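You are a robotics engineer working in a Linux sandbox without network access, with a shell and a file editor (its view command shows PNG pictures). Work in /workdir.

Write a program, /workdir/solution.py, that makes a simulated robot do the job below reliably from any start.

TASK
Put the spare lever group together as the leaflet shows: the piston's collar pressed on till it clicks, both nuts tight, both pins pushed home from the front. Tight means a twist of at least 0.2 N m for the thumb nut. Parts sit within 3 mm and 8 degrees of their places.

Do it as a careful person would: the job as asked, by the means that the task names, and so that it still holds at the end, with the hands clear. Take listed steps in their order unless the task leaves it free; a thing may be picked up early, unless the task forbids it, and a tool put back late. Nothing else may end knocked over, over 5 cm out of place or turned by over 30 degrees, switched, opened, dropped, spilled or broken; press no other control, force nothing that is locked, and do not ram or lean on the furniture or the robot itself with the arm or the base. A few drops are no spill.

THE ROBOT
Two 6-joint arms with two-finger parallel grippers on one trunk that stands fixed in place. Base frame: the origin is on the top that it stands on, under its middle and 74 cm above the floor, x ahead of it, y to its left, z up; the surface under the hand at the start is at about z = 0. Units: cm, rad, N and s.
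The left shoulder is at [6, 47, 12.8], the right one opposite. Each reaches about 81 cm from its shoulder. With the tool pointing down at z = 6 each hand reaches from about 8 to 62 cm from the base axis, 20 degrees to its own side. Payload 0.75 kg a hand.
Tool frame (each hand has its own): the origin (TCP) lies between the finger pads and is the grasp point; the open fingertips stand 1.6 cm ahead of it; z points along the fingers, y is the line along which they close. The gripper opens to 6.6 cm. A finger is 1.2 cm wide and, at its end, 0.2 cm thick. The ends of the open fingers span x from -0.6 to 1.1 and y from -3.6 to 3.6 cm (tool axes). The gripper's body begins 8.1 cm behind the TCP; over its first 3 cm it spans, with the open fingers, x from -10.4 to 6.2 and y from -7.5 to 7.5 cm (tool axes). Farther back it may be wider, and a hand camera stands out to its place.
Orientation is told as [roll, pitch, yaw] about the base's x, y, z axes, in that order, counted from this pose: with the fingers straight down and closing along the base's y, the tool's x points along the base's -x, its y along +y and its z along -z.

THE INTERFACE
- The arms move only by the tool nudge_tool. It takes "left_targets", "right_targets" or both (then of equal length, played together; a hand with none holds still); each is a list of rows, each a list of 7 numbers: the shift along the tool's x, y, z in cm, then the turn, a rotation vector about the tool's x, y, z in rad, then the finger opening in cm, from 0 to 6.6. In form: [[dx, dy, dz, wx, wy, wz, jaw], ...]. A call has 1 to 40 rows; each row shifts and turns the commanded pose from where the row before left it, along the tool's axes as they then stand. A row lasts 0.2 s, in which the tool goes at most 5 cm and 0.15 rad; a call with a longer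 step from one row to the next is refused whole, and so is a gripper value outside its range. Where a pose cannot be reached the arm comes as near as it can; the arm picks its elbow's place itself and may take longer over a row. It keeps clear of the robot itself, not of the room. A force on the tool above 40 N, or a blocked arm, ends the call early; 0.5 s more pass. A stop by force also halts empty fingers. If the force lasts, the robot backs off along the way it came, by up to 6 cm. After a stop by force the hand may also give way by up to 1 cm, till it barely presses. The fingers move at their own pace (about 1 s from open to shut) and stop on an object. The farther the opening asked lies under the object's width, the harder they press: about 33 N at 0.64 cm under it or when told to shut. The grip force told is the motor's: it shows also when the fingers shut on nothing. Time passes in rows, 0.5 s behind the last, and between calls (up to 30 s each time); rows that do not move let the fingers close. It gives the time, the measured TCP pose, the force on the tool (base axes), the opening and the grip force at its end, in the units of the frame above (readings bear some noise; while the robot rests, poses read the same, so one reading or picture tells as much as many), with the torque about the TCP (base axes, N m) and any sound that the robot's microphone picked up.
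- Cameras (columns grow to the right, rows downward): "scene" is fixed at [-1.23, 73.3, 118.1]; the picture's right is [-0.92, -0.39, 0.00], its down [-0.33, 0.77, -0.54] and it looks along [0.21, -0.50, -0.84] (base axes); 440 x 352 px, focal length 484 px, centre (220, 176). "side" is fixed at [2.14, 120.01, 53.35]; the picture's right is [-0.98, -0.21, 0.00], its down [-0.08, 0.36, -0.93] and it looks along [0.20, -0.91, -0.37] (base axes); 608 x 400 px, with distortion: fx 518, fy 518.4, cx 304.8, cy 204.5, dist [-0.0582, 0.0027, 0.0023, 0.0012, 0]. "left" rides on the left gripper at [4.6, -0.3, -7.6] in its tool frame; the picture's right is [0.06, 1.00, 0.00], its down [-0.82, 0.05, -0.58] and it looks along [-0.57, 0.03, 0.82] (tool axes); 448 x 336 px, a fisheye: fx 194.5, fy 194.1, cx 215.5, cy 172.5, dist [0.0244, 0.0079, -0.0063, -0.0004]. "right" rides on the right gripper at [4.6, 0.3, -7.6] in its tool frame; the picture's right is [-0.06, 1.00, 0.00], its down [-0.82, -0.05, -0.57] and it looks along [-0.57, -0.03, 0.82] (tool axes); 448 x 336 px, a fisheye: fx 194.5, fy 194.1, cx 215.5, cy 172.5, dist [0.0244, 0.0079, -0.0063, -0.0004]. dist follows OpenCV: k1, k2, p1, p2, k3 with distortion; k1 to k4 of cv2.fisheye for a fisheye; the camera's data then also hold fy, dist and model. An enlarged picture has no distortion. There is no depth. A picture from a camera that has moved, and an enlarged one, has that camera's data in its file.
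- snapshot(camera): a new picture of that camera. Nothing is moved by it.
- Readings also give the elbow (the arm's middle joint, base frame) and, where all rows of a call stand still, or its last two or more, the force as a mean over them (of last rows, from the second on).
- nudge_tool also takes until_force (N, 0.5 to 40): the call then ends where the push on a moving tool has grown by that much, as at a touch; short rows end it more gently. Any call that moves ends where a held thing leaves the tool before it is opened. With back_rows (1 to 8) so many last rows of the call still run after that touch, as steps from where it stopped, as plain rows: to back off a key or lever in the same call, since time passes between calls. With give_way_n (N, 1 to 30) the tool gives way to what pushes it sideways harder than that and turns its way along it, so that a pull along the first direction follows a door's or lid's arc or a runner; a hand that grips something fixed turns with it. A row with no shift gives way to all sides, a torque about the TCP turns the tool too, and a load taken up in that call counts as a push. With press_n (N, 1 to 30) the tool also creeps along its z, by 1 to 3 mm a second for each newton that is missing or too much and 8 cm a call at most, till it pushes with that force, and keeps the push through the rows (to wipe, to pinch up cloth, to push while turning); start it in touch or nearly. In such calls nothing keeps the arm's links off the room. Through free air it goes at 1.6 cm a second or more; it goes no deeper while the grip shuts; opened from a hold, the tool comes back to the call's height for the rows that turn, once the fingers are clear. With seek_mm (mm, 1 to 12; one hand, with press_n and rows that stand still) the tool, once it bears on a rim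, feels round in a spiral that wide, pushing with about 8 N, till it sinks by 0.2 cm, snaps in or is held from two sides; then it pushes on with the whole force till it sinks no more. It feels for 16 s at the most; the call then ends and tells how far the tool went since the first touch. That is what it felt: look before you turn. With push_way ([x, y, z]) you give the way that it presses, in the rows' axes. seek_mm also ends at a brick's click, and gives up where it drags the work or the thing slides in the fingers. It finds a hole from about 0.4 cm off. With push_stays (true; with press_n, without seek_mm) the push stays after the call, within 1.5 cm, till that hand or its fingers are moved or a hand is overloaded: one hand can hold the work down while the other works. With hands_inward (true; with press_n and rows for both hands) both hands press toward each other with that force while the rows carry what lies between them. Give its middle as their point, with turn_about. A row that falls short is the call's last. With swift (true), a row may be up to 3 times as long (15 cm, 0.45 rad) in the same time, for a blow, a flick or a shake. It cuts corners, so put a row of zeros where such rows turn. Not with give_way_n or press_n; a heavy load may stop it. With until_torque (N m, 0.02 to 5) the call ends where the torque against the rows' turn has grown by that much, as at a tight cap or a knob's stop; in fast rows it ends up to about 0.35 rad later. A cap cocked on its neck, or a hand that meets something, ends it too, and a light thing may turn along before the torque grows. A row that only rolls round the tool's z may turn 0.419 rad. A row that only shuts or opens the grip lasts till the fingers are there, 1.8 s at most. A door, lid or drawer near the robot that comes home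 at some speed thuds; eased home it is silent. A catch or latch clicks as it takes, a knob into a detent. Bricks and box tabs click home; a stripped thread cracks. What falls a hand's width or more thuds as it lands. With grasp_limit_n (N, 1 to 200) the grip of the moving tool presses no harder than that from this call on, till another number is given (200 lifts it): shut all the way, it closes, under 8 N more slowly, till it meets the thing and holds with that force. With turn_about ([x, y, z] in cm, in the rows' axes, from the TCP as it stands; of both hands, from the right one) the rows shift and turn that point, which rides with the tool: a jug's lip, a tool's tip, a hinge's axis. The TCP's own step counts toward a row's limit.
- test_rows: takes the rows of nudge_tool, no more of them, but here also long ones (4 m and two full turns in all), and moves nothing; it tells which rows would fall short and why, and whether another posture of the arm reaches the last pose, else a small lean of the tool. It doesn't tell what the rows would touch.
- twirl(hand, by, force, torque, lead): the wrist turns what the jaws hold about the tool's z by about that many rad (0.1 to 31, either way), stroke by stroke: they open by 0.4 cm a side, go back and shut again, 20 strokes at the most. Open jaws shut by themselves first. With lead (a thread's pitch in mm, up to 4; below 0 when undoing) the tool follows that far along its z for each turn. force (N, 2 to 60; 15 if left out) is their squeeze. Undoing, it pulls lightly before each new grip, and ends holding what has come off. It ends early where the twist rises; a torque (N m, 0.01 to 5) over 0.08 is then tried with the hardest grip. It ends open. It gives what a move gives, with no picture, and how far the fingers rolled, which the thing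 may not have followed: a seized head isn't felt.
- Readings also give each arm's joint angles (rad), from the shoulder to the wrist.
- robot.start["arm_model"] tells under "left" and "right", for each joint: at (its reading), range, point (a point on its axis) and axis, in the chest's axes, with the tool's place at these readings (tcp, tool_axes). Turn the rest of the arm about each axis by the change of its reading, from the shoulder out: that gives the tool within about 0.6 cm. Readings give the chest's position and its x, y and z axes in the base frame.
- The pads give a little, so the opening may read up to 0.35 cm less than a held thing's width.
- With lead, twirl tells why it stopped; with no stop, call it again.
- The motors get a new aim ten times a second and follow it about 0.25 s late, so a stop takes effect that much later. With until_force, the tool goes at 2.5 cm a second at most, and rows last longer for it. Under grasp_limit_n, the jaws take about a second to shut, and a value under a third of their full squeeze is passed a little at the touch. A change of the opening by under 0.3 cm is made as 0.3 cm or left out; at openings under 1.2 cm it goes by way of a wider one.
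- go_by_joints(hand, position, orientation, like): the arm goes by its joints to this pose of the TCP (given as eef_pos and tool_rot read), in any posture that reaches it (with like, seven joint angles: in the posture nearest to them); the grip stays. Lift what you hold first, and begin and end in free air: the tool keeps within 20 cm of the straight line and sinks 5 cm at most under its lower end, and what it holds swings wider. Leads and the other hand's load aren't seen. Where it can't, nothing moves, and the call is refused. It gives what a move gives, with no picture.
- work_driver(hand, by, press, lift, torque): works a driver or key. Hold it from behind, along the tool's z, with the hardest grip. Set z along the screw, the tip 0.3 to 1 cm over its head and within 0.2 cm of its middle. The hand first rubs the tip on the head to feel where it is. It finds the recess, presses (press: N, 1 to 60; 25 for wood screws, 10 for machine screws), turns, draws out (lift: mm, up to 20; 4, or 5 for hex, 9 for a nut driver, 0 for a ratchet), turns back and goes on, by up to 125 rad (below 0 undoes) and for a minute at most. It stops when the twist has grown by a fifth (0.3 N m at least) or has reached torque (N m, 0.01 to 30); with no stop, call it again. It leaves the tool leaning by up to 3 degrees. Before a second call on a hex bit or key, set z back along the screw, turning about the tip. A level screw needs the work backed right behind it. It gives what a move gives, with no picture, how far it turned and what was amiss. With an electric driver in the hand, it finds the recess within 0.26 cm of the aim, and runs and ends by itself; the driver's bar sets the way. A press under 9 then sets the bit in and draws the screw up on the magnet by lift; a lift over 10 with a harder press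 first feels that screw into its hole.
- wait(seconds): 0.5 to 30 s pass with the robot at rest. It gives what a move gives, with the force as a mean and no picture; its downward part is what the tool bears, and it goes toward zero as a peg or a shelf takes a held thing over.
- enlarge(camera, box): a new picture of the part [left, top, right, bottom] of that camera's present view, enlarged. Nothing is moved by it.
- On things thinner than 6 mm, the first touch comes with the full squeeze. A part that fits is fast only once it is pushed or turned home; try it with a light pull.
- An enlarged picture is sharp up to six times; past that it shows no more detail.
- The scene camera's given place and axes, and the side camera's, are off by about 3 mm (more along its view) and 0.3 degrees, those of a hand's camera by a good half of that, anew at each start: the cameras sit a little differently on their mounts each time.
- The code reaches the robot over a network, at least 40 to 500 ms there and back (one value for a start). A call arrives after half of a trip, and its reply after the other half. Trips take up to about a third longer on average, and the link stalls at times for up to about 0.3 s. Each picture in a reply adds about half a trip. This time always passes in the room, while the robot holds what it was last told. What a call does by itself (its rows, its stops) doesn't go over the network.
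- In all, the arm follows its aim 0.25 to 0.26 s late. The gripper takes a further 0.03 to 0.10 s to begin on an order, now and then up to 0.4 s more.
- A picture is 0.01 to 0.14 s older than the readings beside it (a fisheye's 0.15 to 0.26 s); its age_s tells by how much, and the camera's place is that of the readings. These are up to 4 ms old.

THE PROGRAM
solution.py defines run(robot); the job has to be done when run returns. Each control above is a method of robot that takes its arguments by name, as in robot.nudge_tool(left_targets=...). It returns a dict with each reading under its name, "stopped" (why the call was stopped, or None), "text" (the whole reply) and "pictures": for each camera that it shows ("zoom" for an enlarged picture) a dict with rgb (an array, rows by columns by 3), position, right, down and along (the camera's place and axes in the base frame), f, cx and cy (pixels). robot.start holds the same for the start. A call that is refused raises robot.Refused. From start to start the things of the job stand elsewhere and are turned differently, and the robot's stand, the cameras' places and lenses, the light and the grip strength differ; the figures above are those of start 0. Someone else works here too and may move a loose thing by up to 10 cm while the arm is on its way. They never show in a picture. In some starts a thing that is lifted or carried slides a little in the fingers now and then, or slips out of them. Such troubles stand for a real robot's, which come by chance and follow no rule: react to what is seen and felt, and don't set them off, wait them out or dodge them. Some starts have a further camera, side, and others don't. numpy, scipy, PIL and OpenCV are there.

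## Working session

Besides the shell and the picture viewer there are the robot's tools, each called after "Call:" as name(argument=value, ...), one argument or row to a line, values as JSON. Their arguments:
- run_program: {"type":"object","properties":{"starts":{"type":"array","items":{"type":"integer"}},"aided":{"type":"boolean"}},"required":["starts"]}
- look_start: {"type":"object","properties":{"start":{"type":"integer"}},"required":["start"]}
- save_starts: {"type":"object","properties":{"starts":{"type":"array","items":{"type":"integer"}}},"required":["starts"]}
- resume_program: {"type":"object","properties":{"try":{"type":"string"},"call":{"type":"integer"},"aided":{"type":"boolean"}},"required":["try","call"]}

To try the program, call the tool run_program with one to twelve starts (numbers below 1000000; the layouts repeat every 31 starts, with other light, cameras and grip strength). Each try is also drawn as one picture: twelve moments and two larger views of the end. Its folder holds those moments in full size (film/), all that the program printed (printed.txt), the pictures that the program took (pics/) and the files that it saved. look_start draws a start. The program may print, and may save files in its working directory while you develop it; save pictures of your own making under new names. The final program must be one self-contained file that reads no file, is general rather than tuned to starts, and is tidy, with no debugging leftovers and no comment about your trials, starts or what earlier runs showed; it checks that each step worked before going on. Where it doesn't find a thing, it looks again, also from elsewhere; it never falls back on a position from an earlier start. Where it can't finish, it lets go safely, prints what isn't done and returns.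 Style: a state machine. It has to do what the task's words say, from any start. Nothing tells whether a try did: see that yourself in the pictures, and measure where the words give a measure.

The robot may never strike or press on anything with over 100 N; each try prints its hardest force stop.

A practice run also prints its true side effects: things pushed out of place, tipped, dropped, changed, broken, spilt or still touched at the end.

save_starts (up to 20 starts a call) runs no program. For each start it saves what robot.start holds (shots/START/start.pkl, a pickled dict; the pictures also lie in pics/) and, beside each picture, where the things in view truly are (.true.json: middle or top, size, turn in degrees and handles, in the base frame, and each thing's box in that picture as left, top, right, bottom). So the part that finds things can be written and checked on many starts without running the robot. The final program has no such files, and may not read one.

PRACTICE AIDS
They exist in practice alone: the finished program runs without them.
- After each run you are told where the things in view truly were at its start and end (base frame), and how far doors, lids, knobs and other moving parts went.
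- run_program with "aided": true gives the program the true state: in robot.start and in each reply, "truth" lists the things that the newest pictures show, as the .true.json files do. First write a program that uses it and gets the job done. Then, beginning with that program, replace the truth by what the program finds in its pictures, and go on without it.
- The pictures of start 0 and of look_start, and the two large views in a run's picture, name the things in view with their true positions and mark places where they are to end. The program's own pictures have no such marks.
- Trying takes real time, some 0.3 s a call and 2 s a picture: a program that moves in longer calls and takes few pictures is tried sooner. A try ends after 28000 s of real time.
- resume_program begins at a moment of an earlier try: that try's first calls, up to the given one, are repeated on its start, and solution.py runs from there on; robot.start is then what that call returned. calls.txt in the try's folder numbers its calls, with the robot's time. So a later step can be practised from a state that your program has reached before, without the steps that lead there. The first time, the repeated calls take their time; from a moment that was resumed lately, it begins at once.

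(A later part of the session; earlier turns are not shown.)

```bash
cd /workdir && cat src/f_arms.py src/g_plan.py
```

```text
# ---------------------------------------------------------------- the arms

UPPER_ARM, ELBOW_SET, FOREARM, HAND = 30.585, 0.1961, 30.0, 19.97
JOINT_LOW = np.array([-2.9, -1.6, ELBOW_SET + 0.5, -2.9, 0.3, -2.93])
JOINT_HIGH = np.array([2.9, 1.15, 2.98, 2.9, 2.13, 2.93])


def arm_frames(shoulder, q):
    """The tool's pose for these joint angles, with a point on each joint's axis and that axis."""
    waist = rot_z(q[0])
    forearm = waist @ rot_y(q[1] + q[2])
    elbow = shoulder + waist @ rot_y(q[1] + ELBOW_SET)[:, 2] * UPPER_ARM
    wrist = elbow + forearm[:, 2] * FOREARM
    rolled = forearm @ rot_z(q[3])
    R = rolled @ rot_y(q[4]) @ rot_z(q[5])
    return (frame(R, wrist + R[:, 2] * HAND), [shoulder, shoulder, elbow, wrist, wrist, wrist],
            [UP, waist[:, 1], waist[:, 1], forearm[:, 2], rolled[:, 1], R[:, 2]])


def arm_angles(shoulder, pose):
    """The joint angles for a pose, with the elbow up and the wrist bent forward; out of reach, the arm is straight."""
    x, y, z = pose[:3, 3] - pose[:3, 2] * HAND - shoulder
    c = (x * x + y * y + z * z - UPPER_ARM ** 2 - FOREARM ** 2) / (2 * UPPER_ARM * FOREARM)
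    bend = math.acos(min(1.0, max(-1.0, c)))
    waist = math.atan2(y, x)
    rise = math.atan2(math.hypot(x, y), z) - math.atan2(FOREARM * math.sin(bend), UPPER_ARM + FOREARM * math.cos(bend))
    N = (rot_z(waist) @ rot_y(rise + bend)).T @ pose[:3, :3]
    return np.array([waist, rise - ELBOW_SET, bend + ELBOW_SET, math.atan2(N[1, 2], N[0, 2]),
                     math.acos(min(1.0, max(-1.0, N[2, 2]))), math.atan2(N[2, 1], -N[2, 0])])


class Arm:
    """An arm whose joints stand off their readings by `offsets`, and trail their `aim` by the friction `band`."""

    USUAL_BAND = np.radians([0.14, 0.9, 0.43, 0.13, 0.25, 0.16])
    USUAL_SAG = np.radians([0.2, 0.4, 0.4, 0.2, 0.3, 0.2])

    def __init__(self, name, start, belief):
        self.name, self.belief = name, belief
        self.shoulder = np.round(start["chest position"], 1) + start["arm_model"][name]["point"][1]
        self.offsets, self.slot = np.zeros(6), belief.enrol(self)
        belief.restart(self, np.diag([0.02, 0.015, 0.02, 0.045, 0.035, 0.035]) ** 2)
        self.jaw, self.held, self.grip_width, self.lane = JAW_MAX, None, 0.0, UP
        self.read(start)
        self.band, self.drag_cov = self.USUAL_BAND.copy(), np.zeros((12, 12))
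        self.drag_cov[6:, 6:] = np.outer(self.band, self.band) * (np.eye(6) + 1) * 0.2 ** 2
        self.forget_aim()
        self.camera = Camera(belief, name, start["pictures"][name], self)
        self.fingers = Node(belief, np.eye(4), spread(0.03, 0.03, 0.004, 0.004), self)

    def read(self, reply):
        roll, pitch, yaw = reply[self.name + "_tool_rot"]
        self.read_pose(frame(rot_z(yaw) @ rot_y(pitch) @ rot_x(roll) @ DOWNWARD, reply[self.name + "_eef_pos"]))
        self.width = reply[self.name + "_width"]
        self.force = np.array(reply.get(self.name + "_mean force", reply[self.name + "_wrist_force"]))
        self.moment = np.array(reply[self.name + "_moment"])

    def read_pose(self, pose):
        self.reading = arm_angles(self.shoulder, pose)

    @property
    def q(self):
        return self.reading + self.offsets

    def pose_at(self, q):
        return arm_frames(self.shoulder, q)[0]

    def world(self):
        return self.pose_at(self.q)

    def slopes(self, point):
        slopes = np.zeros((6, len(self.belief.cov)))
        _, points, axes = arm_frames(self.shoulder, self.q)
        slopes[:, self.slot] = np.vstack([np.cross(axes, point - np.array(points)).T, np.transpose(axes)])
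        return slopes

    def correct(self, step):
        self.offsets = self.offsets + step

    def reach(self, pose, slack=0.0):
        """The joint angles for a true pose, or None if they would come near a limit."""
        q = arm_angles(self.shoulder, pose)
        reading = q - self.offsets
        fine = (reading > JOINT_LOW - slack).all() and (reading < JOINT_HIGH + slack).all()
        return q if fine and q[2] > ELBOW_SET + 0.01 else None

    def outline_at(self, q, width):
        """Points on the fingers, on the rest of the hand and along the arm's middle line, in the base frame."""
        pose, points, _ = arm_frames(self.shoulder, q)
        links = np.vstack([np.linspace(points[1], points[2], 7)[4:], np.linspace(points[2], points[3], 9)])
        return carry(pose, finger_points(width)), carry(pose, PALM_SKIN), links

    def solids(self):
        pose, points, _ = arm_frames(self.shoulder, self.q)
        solids = posed(pose, PALM + [block(-2.9, 2.5, -6.1, 6.1, -7.7, 1.6)])
        for a, b in ((points[1], points[2]), (points[2], points[3])):
            solids.append(column(5.0, -4.0, norm(b - a) + 3.0, at=frame(turn_onto(UP, unit(b - a)), a)))
        return solids

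    def jacobian(self, point):
        return self.slopes(point)[:, self.slot]

    def forget_aim(self):
        """After a move that the robot ended itself, the aim is only known to lie within the band."""
        self.aim, self.way = self.reading.copy(), np.zeros(6)
        self.drag_cov[:6] = self.drag_cov[:, :6] = 0
        self.drag_cov[:6, :6] = np.diag(self.band ** 2)

    def doubt_aim(self, degrees):
        self.drag_cov[:6, :6] += np.diag(np.radians(degrees) ** 2)

    def rows_through(self, postures, speed):
        """Rows along straight lines in joint space, with the aim of each joint that moves led by its friction."""
        here = self.reading
        aims = [self.pose_at(self.aim)]
        for q in postures:
            change = q - self.offsets - here
            self.way = np.sign(change) * (np.abs(change) > 3e-4)
            lead = self.way * self.band
            for count in itertools.count(max(1, int(np.abs(change).max() / 0.14))):
                t = np.arange(1, count + 1) / count
                t = t if count < 4 or len(postures) > 4 else t - 0.1 * np.sin(2 * math.pi * t)
                leg = [self.pose_at(here + change * s + lead) for s in t]
                steps = [gap(a, b) for a, b in zip([self.pose_at(here + lead)] + leg, leg)]
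                if all(norm(s[:3]) < speed and norm(s[3:]) < 0.135 for s in steps):
                    break
            aims, here = aims + leg, here + change
            self.aim = here + lead
        return rows_between(aims)

    def rows_to_rest(self):
        """A row that takes the friction's lead out of the aim, so that the joints do not creep on."""
        led, self.aim = self.aim, self.reading.copy()
        return rows_between([self.pose_at(led), self.pose_at(self.aim)])

    def scatter(self):
        """The covariance by which the joints' aim differs from call to call."""
        back = np.linalg.inv(self.jacobian(self.world()[:3, 3]))
        return back @ spread(0.06, 0.06, 0.002, 0.002) @ back.T

    def book(self, far, free):
        """Learn from where the joints came to rest: each one that was driven trails its aim by its band."""
        scatter = self.scatter()
        self.drag_cov[:6, :6] += scatter * (0.08 if free else 0.4) + far * np.diag(self.USUAL_SAG ** 2)
        self.drag_cov[6:, 6:] += far * np.diag(0.12 * self.USUAL_BAND) ** 2
        driven = self.way != 0
        if driven.any():
            H = np.c_[np.eye(6), -np.diag(self.way)][driven]
            gain = self.drag_cov @ H.T @ np.linalg.inv(H @ self.drag_cov @ H.T + scatter[driven][:, driven])
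            step = gain @ (self.reading - self.aim + self.way * self.band)[driven]
            self.drag_cov -= gain @ H @ self.drag_cov
            self.aim = self.aim + step[:6]
            self.band = np.clip(self.band + step[6:] * free, 0.4 * self.USUAL_BAND, 1.9 * self.USUAL_BAND)

    def step_toward(self, goal, point, way, along):
        """The posture that brings `point` surest onto its goal; friction holds the joints that are not driven.

        `along` is the error along `way` that is as bad as half a millimetre across it.
        """
        here = self.world()
        spot = carry(here, point)
        weights = np.zeros((6, 6))
        weights[:3, :3] = (EYE - np.outer(way, way)) / 0.05 + np.outer(way, way) / along
        weights[3:, 3:] = EYE / 0.009
        slopes = weights @ self.jacobian(spot)
        wanted = weights @ np.r_[carry(goal, point) - spot, gap(here, goal)[3:]]
        scatter = self.scatter()
        shaken = np.clip(1 - 0.6 * self.band / np.sqrt(np.diag(scatter)), 0, 1)
        options = []
        for used in itertools.product((False, True), repeat=6):
            used, change = np.array(used), np.zeros(6)
            change[used] = np.linalg.lstsq(slopes[:, used], wanted, rcond=None)[0]
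            H = slopes @ (np.c_[np.eye(6), -np.diag(np.sign(change))] * used[:, None])
            S = slopes * np.where(used, 1, shaken)
            doubt = np.trace(H @ self.drag_cov @ H.T + S @ scatter @ S.T)
            options.append((norm(slopes @ change - wanted) ** 2 + doubt, change))
        return self.q + min(options, key=lambda o: o[0])[1]


def rows_between(poses):
    """The rows that take the tool from the first pose through the others."""
    steps = []
    for a, b in zip(poses, poses[1:]):
        count = int(max(norm(gap(a, b)[:3]) / 4.8, norm(gap(a, b)[3:]) / 0.148)) + 1
        steps += [inv(blend(a, b, i / count)) @ blend(a, b, (i + 1) / count) for i in range(count)]
    return [[*map(float, s[:3, 3]), *map(float, rotvec(s[:3, :3]))] for s in steps]
# ---------------------------------------------------------------- grips

class Grip:
    """The tool's pose in a part's frame, the part's width there, and how much this grip is to be avoided."""

    def __init__(self, pose, width, cost):
        self.pose, self.width, self.cost = pose, width, cost


def pinch(point, width, lean, azimuth=0.0, depth=0.0, cost=0.0, at=np.eye(4), ends=PINCH):
    """A grip from above, leaning about the line along which the fingers close; their ends go `depth` past `point`."""
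    R = rot_z(azimuth) @ DOWNWARD @ rot_y(math.radians(lean))
    return Grip(at @ frame(R, point + R @ (depth * UP - ends)), width, cost)


ON_ROLL_AXIS = PINCH * (0, 0, 1)


def grips_for(kind):
    def upright(z, width, leans=(0, 8, -8, 16, -16, 24, -24, 32, -32, -40), x=0.0, y=0.0, cost=0.0, depth=0.0, **more):
        return [pinch((x, y, z + (0 if depth else 0.45 * abs(math.sin(math.radians(lean))))), width, lean, depth=depth,
                      cost=cost + (lean / 30) ** 2, **more) for lean in leans]

    if kind is LINER:
        return upright(6.25, 6.0, depth=1.1)
    if kind is PISTON:
        return upright(11.45, 0.8) + [g for a in range(12) for g in upright(9.6, 1.6, azimuth=a * math.pi / 12, cost=0.6)]
    if kind in (SEAL, SPACER):
        return upright(0.25, 2 * kind.high[0])
    if kind is COLLAR:
        return upright(0.7, 2.7)
    if kind is NUT:
        return upright(0.6, 2.6, ends=ON_ROLL_AXIS)
    if kind is COVER:
        return [g for y in np.arange(-3.5, 3.6, 0.5) for g in upright(
            0.25, 5.8, range(-45, 36, 5), y=y, azimuth=math.pi / 2, cost=(y / 2) ** 2)]
    if kind is LEVER:
        return [g for a in (0, math.pi) for g in upright(-0.3, 1.68, x=1.7, azimuth=a)]
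    return [pinch((0, 0, 0.95), 1.38, sign * lean, depth=0.35, cost=((lean - 50) / 40) ** 2, at=frame(rot_x(math.pi)))
            for lean in (75, 65, 55, 45, 30, 15) for sign in (1, -1)]


def turns_of(kind, count=24):
    """The turns about its z that leave a part as it is."""
    return [flat(0, 0, 0, a) for a in np.linspace(0, 2 * math.pi, kind.symmetry or count, endpoint=False)]


# ---------------------------------------------------------------- postures and ways

FINGER_ROOM = np.tile(np.minimum(0.25 * (PINCH[2] - FINGER_SKIN[:, 2]), 1.2) + 0.1, 2)
LINK_RADIUS, FREE_AIR, TRAVEL_HEIGHTS = 4.5, 1.8, (17.5, 20.5, 24.0, 28.5)
NO_LOAD = np.zeros((0, 3))
BETWEEN_FINGERS = PINCH - np.outer(np.arange(0, 8, 1.5), UP)


def posture_cost(q):
    """Low for postures far from the joints' limits, with the forearm little rolled."""
    near = np.minimum(q - JOINT_LOW, JOINT_HIGH - q) / (0.3, 0.2, 0.35, 0.3, 0.3, 0.4)
    return float((np.maximum(1 - near, 0) ** 2).sum() + 0.03 * q[5] ** 2 + 0.2 * q[3] ** 2)


def link_clearance(arm, links, room):
    away = np.linalg.norm(links[:, :2] - arm.shoulder[:2], axis=1) > 18
    return room.distance(links[away], 10.0).min() - LINK_RADIUS if away.any() else 5.0


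def elbow_room(arm, q, width, room, own=None):
    """The least share of the room that each part of the hand would like; `own` is the thing between the fingers."""
    fingers, palm, links = arm.outline_at(q, width)
    shares = [(room.distance(fingers, 2.0) / FINGER_ROOM).min(), room.distance(palm, 3.0).min() / 2.5,
              link_clearance(arm, links, room) / 2.5]
    return min(shares + ([own.distance(palm, 1.5).min() / 1.0] if own else []))


def clearance(arm, q, width, room, load):
    fingers, palm, links = arm.outline_at(q, width)
    points = np.vstack([fingers[::3], palm, carry(arm.pose_at(q), np.vstack([load, BETWEEN_FINGERS]))])
    return min(room.distance(points).min(), link_clearance(arm, links, room) + 1.0)


def leaned_into_reach(arm, tool, pivot):
    """The posture for a pose, with the hand leaning toward the shoulder about `pivot` if it has to."""
    axis = unit(np.cross(pivot - arm.shoulder, UP))
    for lean in np.radians(np.arange(0, 36, 1.5)):
        q = arm.reach(shift(*pivot) @ frame(rot(axis * lean)) @ shift(*-pivot) @ tool)
        if q is not None:
            return q
    return None


def way_out(arm, tool, back, width, room, load=NO_LOAD, rise=0.0):
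    """Postures from a pose out into free air: straight by `back`, then up by `rise` at least. None if there is no way."""
    way = [arm.reach(shift(*back * t) @ tool, 0.06) for t in np.linspace(0, 1, int(norm(back) / 1.5) + 2)]
    if any(q is None for q in way):
        return None
    tool = shift(*back) @ tool
    hanging = carry(tool, np.vstack([load, PINCH]))
    pivot = np.r_[carry(tool, PINCH)[:2], hanging[:, 2].min()]
    for height in np.arange(1.5, 26, 1.5):
        q = leaned_into_reach(arm, shift(z=height) @ tool, pivot + UP * height)
        if q is None or elbow_room(arm, q, width, room) < 0.15:
            return None
        way.append(q)
        if height >= rise and clearance(arm, q, width, room, load) >= FREE_AIR:
            return way
    return None


class Stand:
    """How an arm stands to hold a part at some pose: the part's turn, the way out from there, and the cost."""

    def __init__(self, turn, way, cost):
        self.turn, self.way, self.cost = turn, way, cost


def best_stand(arm, pose, kind, grip, back, width, room, loaded, limit=9.0, turns=None):
    """The best way to hold a part of this kind at `pose` with this grip, or None."""
    options = []
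    for turn in turns or turns_of(kind):
        q = arm.reach(pose @ turn @ grip.pose)
        if q is not None and arm.reach(shift(*back) @ pose @ turn @ grip.pose) is not None:
            options.append((posture_cost(q), q, turn))
    own = Room(posed(pose, kind.solids), table=False)
    load = carry(inv(grip.pose), kind.points) if loaded else NO_LOAD
    rated = []
    for cost, q, turn in sorted(options, key=lambda o: o[0]):
        if cost < min([limit] + [r[0] + 0.3 for r in rated]):
            share = elbow_room(arm, q, width, room, own)
            if share > 0.25:
                rated.append((cost + 4 * max(0.0, 1 - share) ** 2, turn))
    for cost, turn in sorted(rated, key=lambda r: r[0])[:4]:
        way = cost < limit and way_out(arm, pose @ turn @ grip.pose, back, width, room, load)
        if way and any(way_up(arm, way[-1], width, room, load, height, 1.8) for height in TRAVEL_HEIGHTS[1:3]):
            return Stand(turn, way, cost)
    return None


def lowest(arm, q, load):
    return carry(arm.pose_at(q), np.vstack([load, PINCH]))[:, 2].min()


def lifted(arm, q, load, height):
    """The posture with the hand straight above, leaning if it has to, and all that hangs above `height`."""
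    tool, rise = arm.pose_at(q), height - lowest(arm, q, load)
    above = leaned_into_reach(arm, shift(z=rise) @ tool, carry(tool, PINCH) + UP * rise) if rise > 0 else q
    return swung_up(arm, q, load, height) if above is None or np.abs(above - q).max() > 1.0 else above


def swung_up(arm, q, load, height):
    """The posture with the arm swung up about the shoulder till all that hangs is above `height`."""
    q = q.copy()
    while lowest(arm, q, load) < height and q[1] > JOINT_LOW[1] + 0.3:
        q[1] -= 0.03
        q[4] = min(q[4] + 0.03, max(q[4], JOINT_HIGH[4] - 0.05))
        if q[1] + q[2] > 2.2:
            q[2] -= 0.03
            q[4] = min(q[4] + 0.03, JOINT_HIGH[4] - 0.05)
    return q


def free_way(arm, postures, width, room, load, margin):
    """Whether straight lines in joint space through these postures keep clear by `margin`, or less near the ends."""
    ends = [(arm.pose_at(q)[:3, 3], clearance(arm, q, width, room, load) - 0.4) for q in (postures[0], postures[-1])]
    for a, b in zip(postures, postures[1:]):
        count = int(np.abs((b - a) * (55, 55, 40, 20, 20, 12)).max() / 2.0) + 1
        for t in np.arange(1, count + 1) / count:
            q = a + (b - a) * t
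            wanted = min([margin] + [spare + 0.2 * norm(arm.pose_at(q)[:3, 3] - end) for end, spare in ends])
            if clearance(arm, q, width, room, load) < wanted:
                return False
    return True


def way_up(arm, q, width, room, load, height, margin):
    """Postures from `q` in free air up to a height, by a step aside if something overhangs. None if there is no way."""
    def climbs():
        yield [lifted(arm, q, load, height)]
        yield [swung_up(arm, q, load, height)]
        for distance, angle in itertools.product((3, 6, 10), np.arange(8) * math.pi / 4):
            aside = arm.reach(shift(*rot_z(angle)[:, 0] * distance + UP * 1.5) @ arm.pose_at(q))
            if aside is not None:
                yield [aside, lifted(arm, aside, load, height)]

    return next((stops for stops in climbs() if clearance(arm, stops[-1], width, room, load) > margin
                 and free_way(arm, [q, *stops], width, room, load, margin)), None)


def route(arm, goal, width, room, load):
    """The postures up and over the top of what stands on the table, and those down to `goal`; None if there is no way."""
    start = arm.q
    if norm(arm.pose_at(start)[:3, 3] - arm.pose_at(goal)[:3, 3]) < 7 and free_way(arm, [start, goal], width, room, load, 3.0):
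        return [], [goal]
    for margin, height in itertools.product((3.0, 1.5), TRAVEL_HEIGHTS):
        up = way_up(arm, start, width, room, load, height, margin)
        down = up and way_up(arm, goal, width, room, load, height, margin)
        for pull in (0, 0.3, 0.6) if down else ():
            drawn = [np.clip(swung_up(arm, q + (0, -pull, pull, 0, 0, 0), load, height), JOINT_LOW, JOINT_HIGH)
                     for q in (up[-1], down[-1]) if pull]
            if free_way(arm, [up[-1], *drawn, down[-1]], width, room, load, margin):
                return [*up, *drawn, down[-1]], [*down[:-1], goal]
    return None
```

```bash
cd /workdir && cat src/h_moves.py src/h_views.py
```

```text
# ---------------------------------------------------------------- planning to move a part

class Place:
    """Where a part is to rest: a pose on `holder`, or on the table if there is none.

    The part comes along `axis` from `back` cm away and is let go `drop` cm before it is there.
    `gates` are the distances on that way at which it meets an opening.
    """

    def __init__(self, holder, pose, back, drop=0.05, gates=(), axis=UP):
        self.holder, self.pose, self.back, self.drop, self.gates, self.axis = holder, pose, back, drop, gates, axis

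    def way(self):
        return self.holder.world()[:3, :3] @ self.axis if self.holder else self.axis

    def world(self, distance=0.0):
        return shift(*self.way() * distance) @ (self.holder.world() @ self.pose if self.holder else self.pose)


class Move:
    """An arm and a grip for a part, with how the arm stands to take it and to leave it."""

    def __init__(self, arm, grip, place, take, leave):
        self.arm, self.grip, self.place, self.take, self.leave = arm, grip, place, take, leave
        self.cost = grip.cost + take.cost + leave.cost


def wide_for(grip):
    return min(grip.width + 1.4, JAW_MAX)


def loose_for(grip):
    return min(grip.width + 0.7, JAW_MAX)


def way_off(kind, pose, grip, berth):
    """The straight way by which a part is taken up; the open fingers come by it too."""
    if berth:
        return berth.way() * max(1.0, float((berth.world(berth.back) - pose)[:3, 3] @ berth.way()))
    ends = carry(pose @ grip.pose, PINCH)[2]
    return UP * max(1.0, carry(pose, kind.points)[:, 2].max() - ends + 0.7)


def stand_to_take(arm, kind, pose, grip, room, berth, limit):
    return best_stand(arm, pose, kind, grip, way_off(kind, pose, grip, berth), wide_for(grip), room, True, limit)


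def stand_to_leave(arm, kind, place, grip, room, limit=9.0):
    back = place.way() * (place.back - place.drop)
    return best_stand(arm, place.world(place.drop), kind, grip, back, loose_for(grip), room, True, limit)


def best_move(kind, pose, berth, place, rooms, limit=9.0):
    """The best way for one of the arms in `rooms` to bring a part from `pose` to its place; None if there is none."""
    best = None
    for grip in sorted(grips_for(kind), key=lambda g: g.cost):
        for arm, room in rooms.items():
            left = (best.cost if best else limit) - grip.cost
            leave = left > 0 and stand_to_leave(arm, kind, place, grip, room, left)
            take = leave and stand_to_take(arm, kind, pose, grip, room, berth, left - leave.cost)
            if take:
                best = Move(arm, grip, place, take, leave)
    return best


def free_spots(kind, room, toward):
    """Places on the table with room round them, the roomiest and nearest to `toward` first."""
    lying = LYING.get(kind, np.eye(4))
    yaws = np.arange(8) * math.pi / 4 if kind in (PIN, LEVER) else np.arange(4) * math.pi / 4 if kind.symmetry else [0.0]
    above = Room([], table=False)
    above.back, above.size, above.clutter = room.back, room.size, room.clutter
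    rated = []
    for x, y, yaw in itertools.product(np.arange(8, 48, 2.5), np.arange(-30, 31, 2.5), yaws):
        pose = flat(x, y, 0, yaw) @ lying
        free = above.distance(carry(pose, kind.points[::4]), 6.0).min()
        if free > 2.0:
            rated.append((0.08 * norm(pose[:2, 3] - toward) + 0.25 * (6.0 - free) ** 1.5, pose))
    return [Place(None, pose, 1.5) for _, pose in sorted(rated, key=lambda r: r[0])]


def first_move(thing, place, rooms):
    """The move that brings a thing to its place, or else to a spot on the table from which that can be done."""
    kind, pose = thing.kind, thing.world()
    best = best_move(kind, pose, thing.berth, place, rooms)
    cost = best.cost if best else math.inf
    if cost < 4.0:
        return best
    spots = free_spots(kind, next(iter(rooms.values())), np.array([18.0, 0.0]))
    tried = []
    for spot in spots:
        if len(tried) >= (4 if cost < math.inf else 24):
            break
        if all(norm(gap(spot.pose, other) * (1, 1, 1, 8, 8, 8)) > 6 for other in tried):
            tried.append(spot.pose)
            first = best_move(kind, pose, thing.berth, spot, rooms, min(9.0, cost - 2.5))
            second = first and best_move(kind, spot.pose, None, place, rooms, min(9.0, cost - 2.5 - first.cost))
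            if second:
                best, cost = first, first.cost + second.cost + 2.5
    return best


# ---------------------------------------------------------------- what stands out from the table

def grid(*ranges):
    return np.stack(np.meshgrid(*(np.arange(*r) for r in ranges), indexing="ij"), -1).astype(float)


WORK_AREA = grid((2, 56.1, 0.5), (-52, 52.1, 0.5), (0, 1)).reshape(-1, 3)


def hues(rgb):
    """How green, how warm and how bright each pixel is."""
    r, g, b = np.log(cv2.GaussianBlur(rgb.astype(np.float32), (0, 0), 0.6) + 3).transpose(2, 0, 1)
    return np.dstack([g - (r + b) / 2, r - b, g])


class View:
    """A picture, with the pixels that show the bare table, dark things, and anything but the robot."""

    def __init__(self, picture, camera, robot_solids):
        self.picture, self.camera = picture, camera
        self.reading = camera.holder and camera.holder.reading.copy()
        self.open = ~self.covered(robot_solids, 2)
        if camera.holder:
            tips = picture.project(carry(inv(camera.pose), [PINCH + (0, s * camera.holder.width / 2, 0) for s in (-1, 1)]))
            v, u = np.indices(self.open.shape)
            margin = 0.03 * picture.f[0]
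            between = (u > tips[0, 0] + margin) & (u < tips[1, 0] - margin) & (v < picture.centre[1] + 0.5 * picture.f[0])
            self.open &= between | (v < tips[:, 1].min() - margin)
        hue = hues(picture.rgb)
        if camera.table_hue is None:
            seen = self.sample(hue, WORK_AREA[::7])[self.sample(self.open, WORK_AREA[::7])]
            near = (seen[:, 0] > 0.07) & (seen[:, 0] < 0.25) & (seen[:, 1] < 0.8)
            for _ in range(3):
                camera.table_hue = np.median(seen[near], 0) if near.any() else None
                near = near.any() and (np.abs(seen - camera.table_hue) < (0.05, 0.12, 0.6)).all(1)
        off = hue - (9.0 if camera.table_hue is None else camera.table_hue)
        unlike = (off[..., 0] / 0.06) ** 2 + (off[..., 1] / 0.16) ** 2
        like = ((unlike < 0.5) & (np.abs(off[..., 2]) < 0.7)).astype(np.float32)
        shade = cv2.GaussianBlur(off[..., 2].astype(np.float32) * like, (0, 0), 9) / (cv2.GaussianBlur(like, (0, 0), 9) + 0.01)
        lighter = off[..., 2] - shade
        self.table = unlike + (lighter / 0.42) ** 2 < 1
        self.dark = ~self.table & (lighter < -0.1) & (off[..., 1] < 0.3 + 0.3 * lighter ** 2)

    def pose(self):
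        """Where the camera was, by what is known now."""
        arm = self.camera.holder
        return arm.pose_at(self.reading + arm.offsets) @ self.camera.pose if arm else self.camera.pose

    def sample(self, image, points):
        """The image's values at points of the base frame; zero for those outside the picture."""
        local = carry(inv(self.pose()), points)
        uv = self.picture.project(local)
        inside = self.picture.shows(uv, 1) & (local[..., 2] > 1)
        u, v = np.moveaxis(np.round(uv * inside[..., None]).astype(int), -1, 0)
        return image[v, u] * inside.reshape(inside.shape + (1,) * (image.ndim - 2))

    def covered(self, solids, margin):
        """The pixels that these solids cover."""
        image, back = np.zeros(self.picture.rgb.shape[:2], np.uint8), inv(self.pose())
        for solid in solids:
            points = carry(back, solid_skin(solid, 3.0))
            uv = self.picture.project(points[points[:, 2] > 0.2 * np.linalg.norm(points, axis=1)])
            if len(uv) > 2:
                cv2.fillConvexPoly(image, cv2.convexHull(np.round(uv).astype(np.int32)), 1)
        return cv2.dilate(image, np.ones((2 * margin + 1,) * 2)) > 0

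    def marks(self, kind):
        """The pixels that may show a part of this kind."""
        if kind in (SEAL, NUT):
            return self.dark
        return ~self.table & ~self.dark if kind is SPACER else ~self.table

    def lacks(self, thing):
        """Whether the bare table shows where a thing is believed to stand."""
        points = thing.points()
        seen = self.sample(self.open, points)
        bare = self.sample(cv2.erode(self.table.astype(np.uint8), np.ones((3, 3))) > 0, points)
        return seen.mean() > 0.5 and bare[seen].mean() > (0.15 if thing.kind in (HEAD, BOARD) else 0.5)

    def likely_poses(self, kind, rest, spots, taken, count):
        """Poses at which a thing in its pose of `rest` is all marked, with little that is marked round its foot."""
        marks, usable = self.marks(kind), self.open & ~taken
        play = max(1, round(0.3 * self.picture.f[0] / max(self.pose()[2, 3], 40.0)))
        wide = cv2.dilate(marks.astype(np.uint8), np.ones((2 * play + 1,) * 2)) > 0
        body = carry(rest, kind.points)
        inner = body[np.random.default_rng(0).permutation(len(body))[:60]]
        foot = body[body[:, 2] < body[:, 2].min() + 1.3] * (1, 1, 0)
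        ways = np.array([rot_z(a)[:, 0] for a in np.arange(24) * math.pi / 12])
        rim = np.array([foot[r > r.max() - 0.02].mean(0) for r in ways @ foot.T]) + ways
        upright = rest[2, 2] > 0.99
        span = 0.0 if upright and kind.symmetry != 1 and kind is not COVER else math.pi * (1 if kind is COVER else 2)
        spots = spots[::1 if kind.radius < 10 else 3]
        spots = spots[self.sample(wide & usable, spots + inner[np.argmin(np.linalg.norm(inner, axis=1))])]
        eye, rated = self.pose()[:3, 3], []
        for yaw in np.arange(0, span + 0.01, 1.1 / min(kind.radius, 11.0)):
            R, here = rot_z(yaw).T, spots
            for point in inner[:12] @ R:
                here = here[~self.sample(self.open & ~wide, here + point)]
            here = here[self.sample(usable, here[:, None] + inner[:12] @ R).mean(1) > 0.6]
            sight = eye - here
            facing = -(sight @ (ways @ R).T) * body[:, 2].max() < sight[:, 2:]
            bare = (self.sample(usable & ~marks, here[:, None] + rim @ R) & facing).sum(1) / facing.sum(1)
            here, bare = here[bare > 0.35], bare[bare > 0.35]
            seen = self.sample(usable, here[:, None] + inner @ R)
            filled = (self.sample(wide, here[:, None] + inner @ R) & seen).sum(1) / (seen.sum(1) + 0.5)
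            score = filled ** 4 * bare
            rated += [(score[i], flat(*here[i], yaw) @ rest) for i in np.argsort(-score)[:20 if span else 400]]
        picked = []
        for score, pose in sorted(rated, key=lambda r: -r[0]):
            if len(picked) < count and score > 0.3 and all(
                    np.linalg.norm(carry(pose, inner) - carry(other, inner), axis=1).mean() > max(2.2, 0.4 * kind.radius)
                    for other in picked):
                picked.append(pose)
        return picked

    def overlap(self, kind, pose, others):
        """How well the marked pixels at and round a thing match its outline, from 0 to 1."""
        eye, body = self.pose()[:3, 3], carry(pose, kind.points)
        shadow = eye + (body - eye) * eye[2] / np.maximum(eye[2] - body[:, 2:], 5.0)
        pitch = max(0.15, np.ptp(shadow, axis=0).max() / 90)
        spots = grid(*((low - 1.5, high + 1.5, pitch) for low, high in zip(shadow.min(0)[:2], shadow.max(0))), (0, 1))[:, :, 0]
        local = carry(inv(pose), spots.reshape(-1, 3))
        inside = np.any([s.hides(carry(inv(pose), eye), local, 1.01) for s in kind.body], 0).reshape(spots.shape[:2])
        near = (ndimage.distance_transform_edt(~inside) * pitch < 1.3) & self.sample(self.open & ~others, spots)
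        marked = self.sample(self.marks(kind), spots) & near
        return (inside & marked).sum() / max((inside & near | marked).sum(), 1)


class Unsurveyed:
    """Before the table has been seen: anything on it may be this tall."""

    @staticmethod
    def distance(points):
        return outside(points[:, 2] - 19.0, 14.0 - points[:, 0])


class Clutter:
    """The things that are no part of the job, as the space that no view shows to be empty."""

    LOW, HIGH = np.array([4.0, -66.0, 0.0]), np.array([74.0, 66.0, 29.0])

    def __init__(self, views, known):
        cells = grid(*zip(self.LOW, self.HIGH))
        empty = np.zeros(cells.shape[:3], bool)
        for view in views:
            bare = ndimage.distance_transform_edt(view.table & view.open) / view.picture.f[0]
            empty |= view.sample(bare, cells) * np.linalg.norm(cells - view.pose()[:3, 3], axis=-1) > 0.6
        foreign = sum(view.sample(~view.table & view.open & ~view.covered(known, 3), cells[:, :, 0]) * 1 for view in views)
        apart = Room(known, table=False).distance(cells[:, :, 0].reshape(-1, 3)).reshape(foreign.shape) > 2.0
        foot = ndimage.binary_opening(~empty[:, :, 0] & (foreign >= 2) & apart, np.ones((2, 2)))
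        standing = foot[:, :, None] & (np.cumsum(empty, 2) == 0)
        walls = ndimage.maximum_filter(ndimage.uniform_filter(foot * 1.0, 19, mode="nearest") > 0.88, 25)
        towers = ndimage.binary_opening(standing[:, :, 9] & ~walls, np.ones((4, 4)))
        overhang = (ndimage.distance_transform_edt(~towers) < 5.5) & towers.any() & apart
        hanging = ~empty & overhang[:, :, None] & (cells[..., 2] > 8) & (cells[..., 2] < 21)
        self.solid = standing | ndimage.binary_opening(hanging, np.ones((2, 2, 2)))
        self.field = ndimage.distance_transform_edt(~self.solid) - 0.5

    def distance(self, points):
        inside = np.clip(points, self.LOW, self.HIGH - 1)
        near = ndimage.map_coordinates(self.field, (inside - self.LOW).T, order=1)
        return np.maximum(near, np.hypot(np.maximum(near, 0), np.linalg.norm(points - inside, axis=1)) - 0.01)
```

```bash
cd /workdir && cat src/i_cell.py src/i_find.py
```

```text
# ---------------------------------------------------------------- the robot and its table

STILL = [0.0] * 6


class Trouble(Exception):
    """A step did not go as meant."""


class Cell:
    """The robot with what is known of the things before it: moving, looking and gripping."""

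    def __init__(self, robot):
        self.robot, self.belief = robot, Belief()
        self.arms = [Arm(name, robot.start, self.belief) for name in ("left", "right")]
        self.fixed_cameras = [Camera(self.belief, name, data) for name, data in robot.start["pictures"].items()
                              if name not in ("left", "right")]
        self.things, self.clutter, self.snapped = [], Unsurveyed, False

    def add(self, kind):
        self.things.append(Thing(self.belief, kind))
        return self.things[-1]

    def other(self, arm):
        return self.arms[arm is self.arms[0]]

    def stands(self):
        """The parts of the robot that stay where they are."""
        solids = [column(4.7, 0, 6), column(3.3, 6, 24)]
        for arm in self.arms:
            base = shift(*arm.shoulder[:2])
            solids += [column(10.5, 0, 0.9, at=base), column(6.5, 0, 8, at=base), column(5, 8, 18, at=base)]
        return solids

    def solids(self, without=()):
        return [s for t in self.things if not (t.lost or t in without) for s in t.solids()]

    def room(self, arm, without=(), alone=False):
        """All that the arm has to keep clear of; `alone` takes the other arm to be out of the way."""
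        others = [] if alone else self.other(arm).solids()
        return Room(self.stands() + self.solids([*without, arm.held]) + others, self.clutter)

    # moving

    def note(self, reply):
        for arm in self.arms:
            arm.read(reply)
        heard = " ".join(line for line in reply["text"].splitlines() if line.startswith("heard"))
        self.snapped |= "snap" in heard or "click" in heard
        return reply

    def attempt(self, arm, rows, **options):
        """Play rows, with the jaw as it is where they do not set it; tells why the robot stopped, if it did."""
        for first in range(0, len(rows), 40):
            reply = self.note(self.robot.nudge_tool(
                **{arm.name + "_targets": [(row + [arm.jaw])[:7] for row in rows[first:first + 40]]}, **options))
            if reply["stopped"]:
                arm.forget_aim()
                return reply["stopped"]
        return ""

    def play(self, arm, rows, **options):
        stopped = self.attempt(arm, rows, **options)
        if stopped:
            raise Trouble(f"the {arm.name} arm {stopped}")

    def drive(self, arm, postures, speed, free=True):
        """Move through postures at `speed` cm a row; unless the way is `free`, a shortfall is taken as a touch."""
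        before = arm.q
        self.play(arm, arm.rows_through(postures, speed) + [STILL])
        far = np.abs(arm.q - before).max()
        if free or norm(gap(arm.world(), arm.pose_at(postures[-1]))[:3]) < 0.35:
            arm.book(far, free)
        self.belief.loosen(arm, np.eye(6) * 1e-6 * min(1.0, far / 0.5 + 0.01))

    def load_of(self, arm):
        return carry(arm.held.pose, arm.held.kind.points) if arm.held else NO_LOAD

    def route(self, arm, goal):
        return route(arm, goal, max(arm.width, arm.jaw), self.room(arm), self.load_of(arm))

    def travel(self, arm, goal, on_top=None):
        """Go to a posture in free air; `on_top` is called before the way down."""
        legs = self.route(arm, goal)
        if legs is None:
            raise Trouble(f"no free way for the {arm.name} arm")
        for postures, speed, then in zip(legs, (3.2, 2.5), (on_top, None)):
            postures = [b for a, b in zip([arm.q, *postures], postures) if np.abs(b - a).max() > 0.01]
            if postures:
                self.drive(arm, postures, speed)
            if then:
                then(arm)

    def miss(self, arm, goal, point, way):
        """How far `point` (in the tool's frame) is off its goal across and along `way`, and the turn that is left."""
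        here = arm.world()
        off = carry(goal, point) - carry(here, point)
        return norm(off - way * (off @ way)), float(off @ way), norm(gap(here, goal)[3:])

    def step(self, arm, goal, point, way, along, speed, free):
        q = arm.reach(goal, 0.1)
        if q is None:
            raise Trouble(f"out of the {arm.name} arm's reach")
        if np.abs(q - arm.q).max() < 0.05:
            q = arm.step_toward(goal, point, way, along)
        self.drive(arm, [q], speed, free)

    def settle(self, arm, goal, point=PINCH, way=-UP, tolerance=0.08, slack=0.2, tries=5, speed=0.6):
        """Correct the tool's pose till `point` is within `tolerance` of its goal, and within `slack` along `way`."""
        for _ in range(tries):
            across, along, turn = self.miss(arm, goal, point, way)
            if across < tolerance and abs(along) < slack and turn < 0.012 + 0.05 * tolerance:
                break
            self.step(arm, goal, point, way, 0.6 * slack, speed, True)

    def ease(self, arm, goal, step, point=PINCH):
        """Go straight to a pose in corrected steps, unless something holds the tool back; tells how far is left."""
        first, last = arm.world() @ shift(*point), goal @ shift(*point)
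        line = last[:3, 3] - first[:3, 3]
        way, count = unit(line), max(1, int(math.ceil(norm(line) / step - 0.2)))
        for done in range(1, count + 3):
            pose = blend(first, last, min(1.0, done / count)) @ shift(*-np.array(point))
            self.step(arm, pose, point, way, 0.07, 0.35, False)
            short = self.miss(arm, pose, point, way)[1]
            if short > 0.45 or done >= count and short < 0.12:
                break
        return self.miss(arm, goal, point, way)[1]

    def shove(self, arm, way, distance):
        """Move the arm's aim straight on, whatever holds the tool; tells how far the tool went, or None if it was stopped."""
        before, aim = carry(arm.world(), PINCH), arm.pose_at(arm.aim + arm.offsets)
        goal = arm_angles(arm.shoulder, shift(*way * distance) @ aim) - arm.offsets
        rows = rows_between([arm.pose_at(q) for q in np.linspace(arm.aim, goal, int(abs(distance) / 0.2) + 2)])
        arm.aim = goal
        stopped = self.attempt(arm, rows + [STILL] * 3)
        return None if stopped else float((carry(arm.world(), PINCH) - before) @ way)

    def set_jaw(self, arm, width, rows=1, **options):
        arm.jaw = float(np.clip(width, 0, JAW_MAX))
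        self.play(arm, [STILL] * rows, **options)

    # looking

    def picture(self, camera, points=None, least=90):
        """A new picture; enlarged round these points, if there are any."""
        if points is None:
            picture = Picture(self.robot.snapshot(camera=camera.name)["pictures"][camera.name])
        else:
            lens = camera.lens
            uv = lens.project(carry(inv(camera.world()), points))
            low, high = uv.min(0) - 8, uv.max(0) + 8
            grow = np.maximum(least - (high - low), 0) / 2
            limits = ((lens.centre - (130, 170), lens.centre + (130, 110)) if lens.lens == "fisheye"
                      else ((0, 0), (lens.width, lens.height)))
            low = np.clip(low - grow, np.maximum(limits[0], 0), np.subtract(limits[1], least))
            high = np.clip(high + grow, low + least, limits[1])
            reply = self.robot.enlarge(camera=camera.name, box=[int(v) for v in (*low, *high)])
            picture = Picture(reply["pictures"]["zoom"])
        if camera.holder:
            camera.holder.read_pose(picture.pose @ inv(camera.told))
        return picture

    def view(self, camera, points=None):
        picture = self.picture(camera, points, 60)
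        arms = [s for arm in self.arms if arm is not camera.holder for s in arm.solids()]
        return View(picture, camera, self.stands() + arms)

    def blockers(self, camera, thing):
        """What may hide a part of this thing from the camera, in the camera's axes."""
        back = inv(camera.world())
        found = []
        if camera.holder:
            found.append((inv(camera.pose), finger_body(camera.holder.width)))
        aim = carry(back, thing.middle())
        for other in self.things:
            spot = carry(back, other.middle())
            apart = math.acos(np.clip(unit(aim) @ unit(spot), -1, 1))
            sizes = sum(math.asin(min(1.0, t.kind.radius / norm(p))) for t, p in ((thing, aim), (other, spot)))
            if other is not thing and not other.lost and apart < sizes + 0.05:
                found.append((back @ other.world(), other.body()))
        return found

    def measure(self, picture, camera, thing, least=0.36, starts=()):
        """Fit a thing to the picture near where it is believed to be, and learn from that; None if it isn't there."""
        expected, blockers = self.belief.expect(camera, thing, thing.kind.radius), self.blockers(camera, thing)
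        fits = ([refine(picture, thing.body(), start, *expected[:2], blockers) for start in starts]
                or [locate(picture, thing.body(), *expected[:2], blockers)])
        fit = max(filter(None, fits), key=lambda f: f.score, default=None)
        if fit is None or fit.count < 20 or fit.score < least:
            return None
        off = gap(expected[0], fit.pose)
        if off @ np.linalg.solve(expected[1], off) > 40:
            return None
        self.belief.learn(expected, fit)
        return fit

    def measure_fingers(self, arm):
        """Learn how the camera sits on the hand from where it sees the fingertips."""
        tips = carry(arm.world(), [(x, y * (arm.width / 2 + 1.5), z) for x, z in ((-1.5, 0), (1.5, 1.6)) for y in (1, -1)])
        picture = self.picture(arm.camera, tips)
        expected = self.belief.expect(arm.camera, arm.fingers, 4.0)
        fit = locate(picture, finger_body(arm.width), *expected[:2])
        if fit and fit.score > 0.55:
            self.belief.learn(expected, fit)


# ---------------------------------------------------------------- finding the parts

STATIONS = [(0, 20), (5, 38), (30, 44), (48, 46), (75, 28), (40, 26)]  # degrees inward and cm from the shoulder
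STATION_HEIGHT = 30.0
ALIKE = (LINER, PISTON, SEAL, SPACER, COLLAR)
BOARD_AREA = grid((-10.5, 10.6, 0.4), (-12, 12.1, 0.4), (BOARD_TOP, 1)).reshape(-1, 3)
LYING = {PIN: shift(z=0.69) @ ALONG_X, LEVER: shift(z=0.8) @ frame(rot_y(-0.02))}


def station(arm, inward, radius):
    """A posture for looking down on the table."""
    R = rot_z(-math.copysign(math.radians(inward), arm.shoulder[1]))
    return arm_angles(arm.shoulder, frame(R @ DOWNWARD, np.r_[(arm.shoulder + R[:, 0] * radius)[:2], STATION_HEIGHT]))


class Finder(Cell):
    """The cell with the skill of finding things."""

    def park(self, arm):
        q = station(arm, *STATIONS[0])
        if np.abs(arm.q - q).max() > 0.1:
            self.travel(arm, q)

    def rate(self, view, kind, pose, taken):
        """How well a part of this kind near this pose explains the view, and its pose in the camera's axes."""
        back = inv(view.pose())
        upright = pose[2, 2] > 0.99
        turn = {0: 0.01, 1: 0.08, 2: 0.8 if kind is PISTON else 0.1}[kind.symmetry] if upright else 0.15
        axes = in_axes(back[:3, :3])
        cov = axes @ spread(0.6, 0.5 if view.camera.holder else 0.1, 0.03, turn) @ axes.T
        fit = locate(view.picture, kind.body, back @ pose, cov)
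        if fit is None or fit.count < 20:
            return 0.0, None
        return fit.score * view.overlap(kind, view.pose() @ fit.pose, taken), fit.pose

    def spot(self, view, thing, holder=None):
        """Look for a thing in a view, on the table or on the board, and check it in an enlarged picture."""
        kind, camera = thing.kind, view.camera
        known = self.solids([holder])
        taken = view.covered(known, 0)
        spots = carry(holder.world(), BOARD_AREA) if holder else WORK_AREA
        poses = view.likely_poses(kind, LYING.get(kind, np.eye(4)), spots, taken, 8 if kind.radius > 10 else 5)
        rated = sorted(((*self.rate(view, kind, pose, taken), pose) for pose in poses), key=lambda r: -r[0])
        for rating, seen, pose in rated[:3]:
            if rating < 0.3:
                break
            rough = view.pose() @ seen
            close = self.view(camera, carry(rough, kind.points))
            taken = close.covered(known, 0)
            rating, seen = self.rate(close, kind, rough, taken)
            rivals = [k for k in ALIKE if k is not kind and kind in ALIKE]
            if rating > 0.42 and all(self.rate(close, k, rough, taken)[0] < rating for k in rivals):
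                if self.adopt(close, thing, seen, pose[2, 3], holder):
                    return True
        return False

    def adopt(self, view, thing, seen, height, holder):
        """Take a pose in the camera's axes, set level at its height, as the place of a thing."""
        M, rest = view.pose() @ seen, LYING.get(thing.kind, np.eye(4))
        pose = flat(M[0, 3], M[1, 3], height - rest[2, 3], yaw_of(M @ inv(rest))) @ rest
        cov = spread(5.0, 0.02, 0.003, 0.3 if thing.kind.symmetry or thing.kind is PIN else 0.01)
        thing.put(inv(holder.world()) @ pose if holder else pose, cov, holder)
        thing.found = bool(self.measure(view.picture, view.camera, thing, 0.45, [seen]))
        return thing.found

    def search_with(self, camera):
        """Look for all that is lost in one new view; gives the view."""
        view = self.view(camera)
        board = next(t for t in self.things if t.kind is BOARD)
        for thing in self.missing():
            if thing.kind is NUT and not board.found or self.still_there(camera, thing) or self.spot(view, thing):
                continue
            if thing.kind is NUT and self.in_sight(camera, board):
                self.spot(self.view(camera, board.points()), thing, board)
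        return view

    def still_there(self, camera, thing):
        """Look for a lost thing near where it was last believed to be."""
        if thing.placed_once and self.in_sight(camera, thing):
            thing.put(thing.pose, spread(1.0, 0.3 if thing.berth else 0.05, 0.03, 0.1), thing.holder, thing.berth)
            around = (thing.points()[::5, None] + 1.5 * CUBE).reshape(-1, 3)
            thing.found = bool(self.measure(self.picture(camera, around, 60), camera, thing, 0.6))
        return thing.found

    def sight_tongue(self, camera, piston):
        """Find how the piston is turned, from the flat end of its rod."""
        picture = self.picture(camera, carry(piston.world(), CUBE * 1.4 + (0, 0, 11.6)), 60)
        seen = inv(camera.world()) @ piston.world()
        self.belief.loosen(piston, spread(0, 0, 0, 1.0))
        starts = [seen @ flat(0, 0, 0, a) for a in np.radians(np.arange(-75, 91, 15))]
        if not self.measure(picture, camera, piston, 0.36, starts):
            piston.put(piston.pose, spread(0.15, 0.03, 0.004, 0.1), piston.holder, piston.berth)

    def in_sight(self, camera, thing):
        uv = camera.lens.project(carry(inv(camera.world()), thing.middle()))
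        if camera.holder:
            return abs(uv[0] - camera.lens.centre[0]) < 110 and 20 < uv[1] < camera.lens.centre[1] - 30
        return bool(camera.lens.shows(uv, 10))

    def glance_round(self, camera, most=4):
        """Measure some things that the camera has in sight, the large ones first."""
        near = [t for t in self.things if not t.lost and not t.holder and self.in_sight(camera, t)]
        for thing in near[:most]:
            if self.measure(self.picture(camera, thing.points(), 60), camera, thing, 0.5) and thing.kind is PISTON:
                self.sight_tongue(camera, thing)

    def check_table(self, arm):
        """Make sure from above that the things near the hand still stand where they did."""
        view = self.view(arm.camera)
        for thing in self.things:
            near = not (thing.lost or thing.holder) and norm((thing.middle() - arm.world()[:3, 3])[:2]) < 25
            if near and view.lacks(thing):
                thing.found = False
        if self.missing():
            raise Trouble("not in its place: " + ", ".join(t.kind.name for t in self.missing()))

    def missing(self):
        return [t for t in self.things if not t.found]

    def search(self, whole=False):
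        """Look for what is lost from more and more places; for the `whole` round, gives all views."""
        views = []
        for camera in [arm.camera for arm in self.arms if not whole] + self.fixed_cameras:
            if whole or self.missing():
                views.append(self.search_with(camera))
        for arm, (index, where) in itertools.product(self.arms, enumerate(STATIONS)):
            if not (whole or self.missing()):
                break
            self.park(self.other(arm))
            if self.route(arm, station(arm, *where)) is not None:
                self.travel(arm, station(arm, *where))
                self.glance_round(arm.camera)
                views += [self.search_with(camera) for camera in [arm.camera] + self.fixed_cameras[:1] * (index % 2 == 0)]
        return views

    def survey(self):
        """Find the parts, learn how the arms and cameras stand, and map what else is on the table."""
        for arm in self.arms:
            self.park(arm)
            for width in (1.2, 3.0, JAW_MAX):
                self.set_jaw(arm, width, rows=4)
                self.measure_fingers(arm)
        views = self.search(whole=True)
        self.clutter = Clutter(views, self.stands() + self.solids())
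```

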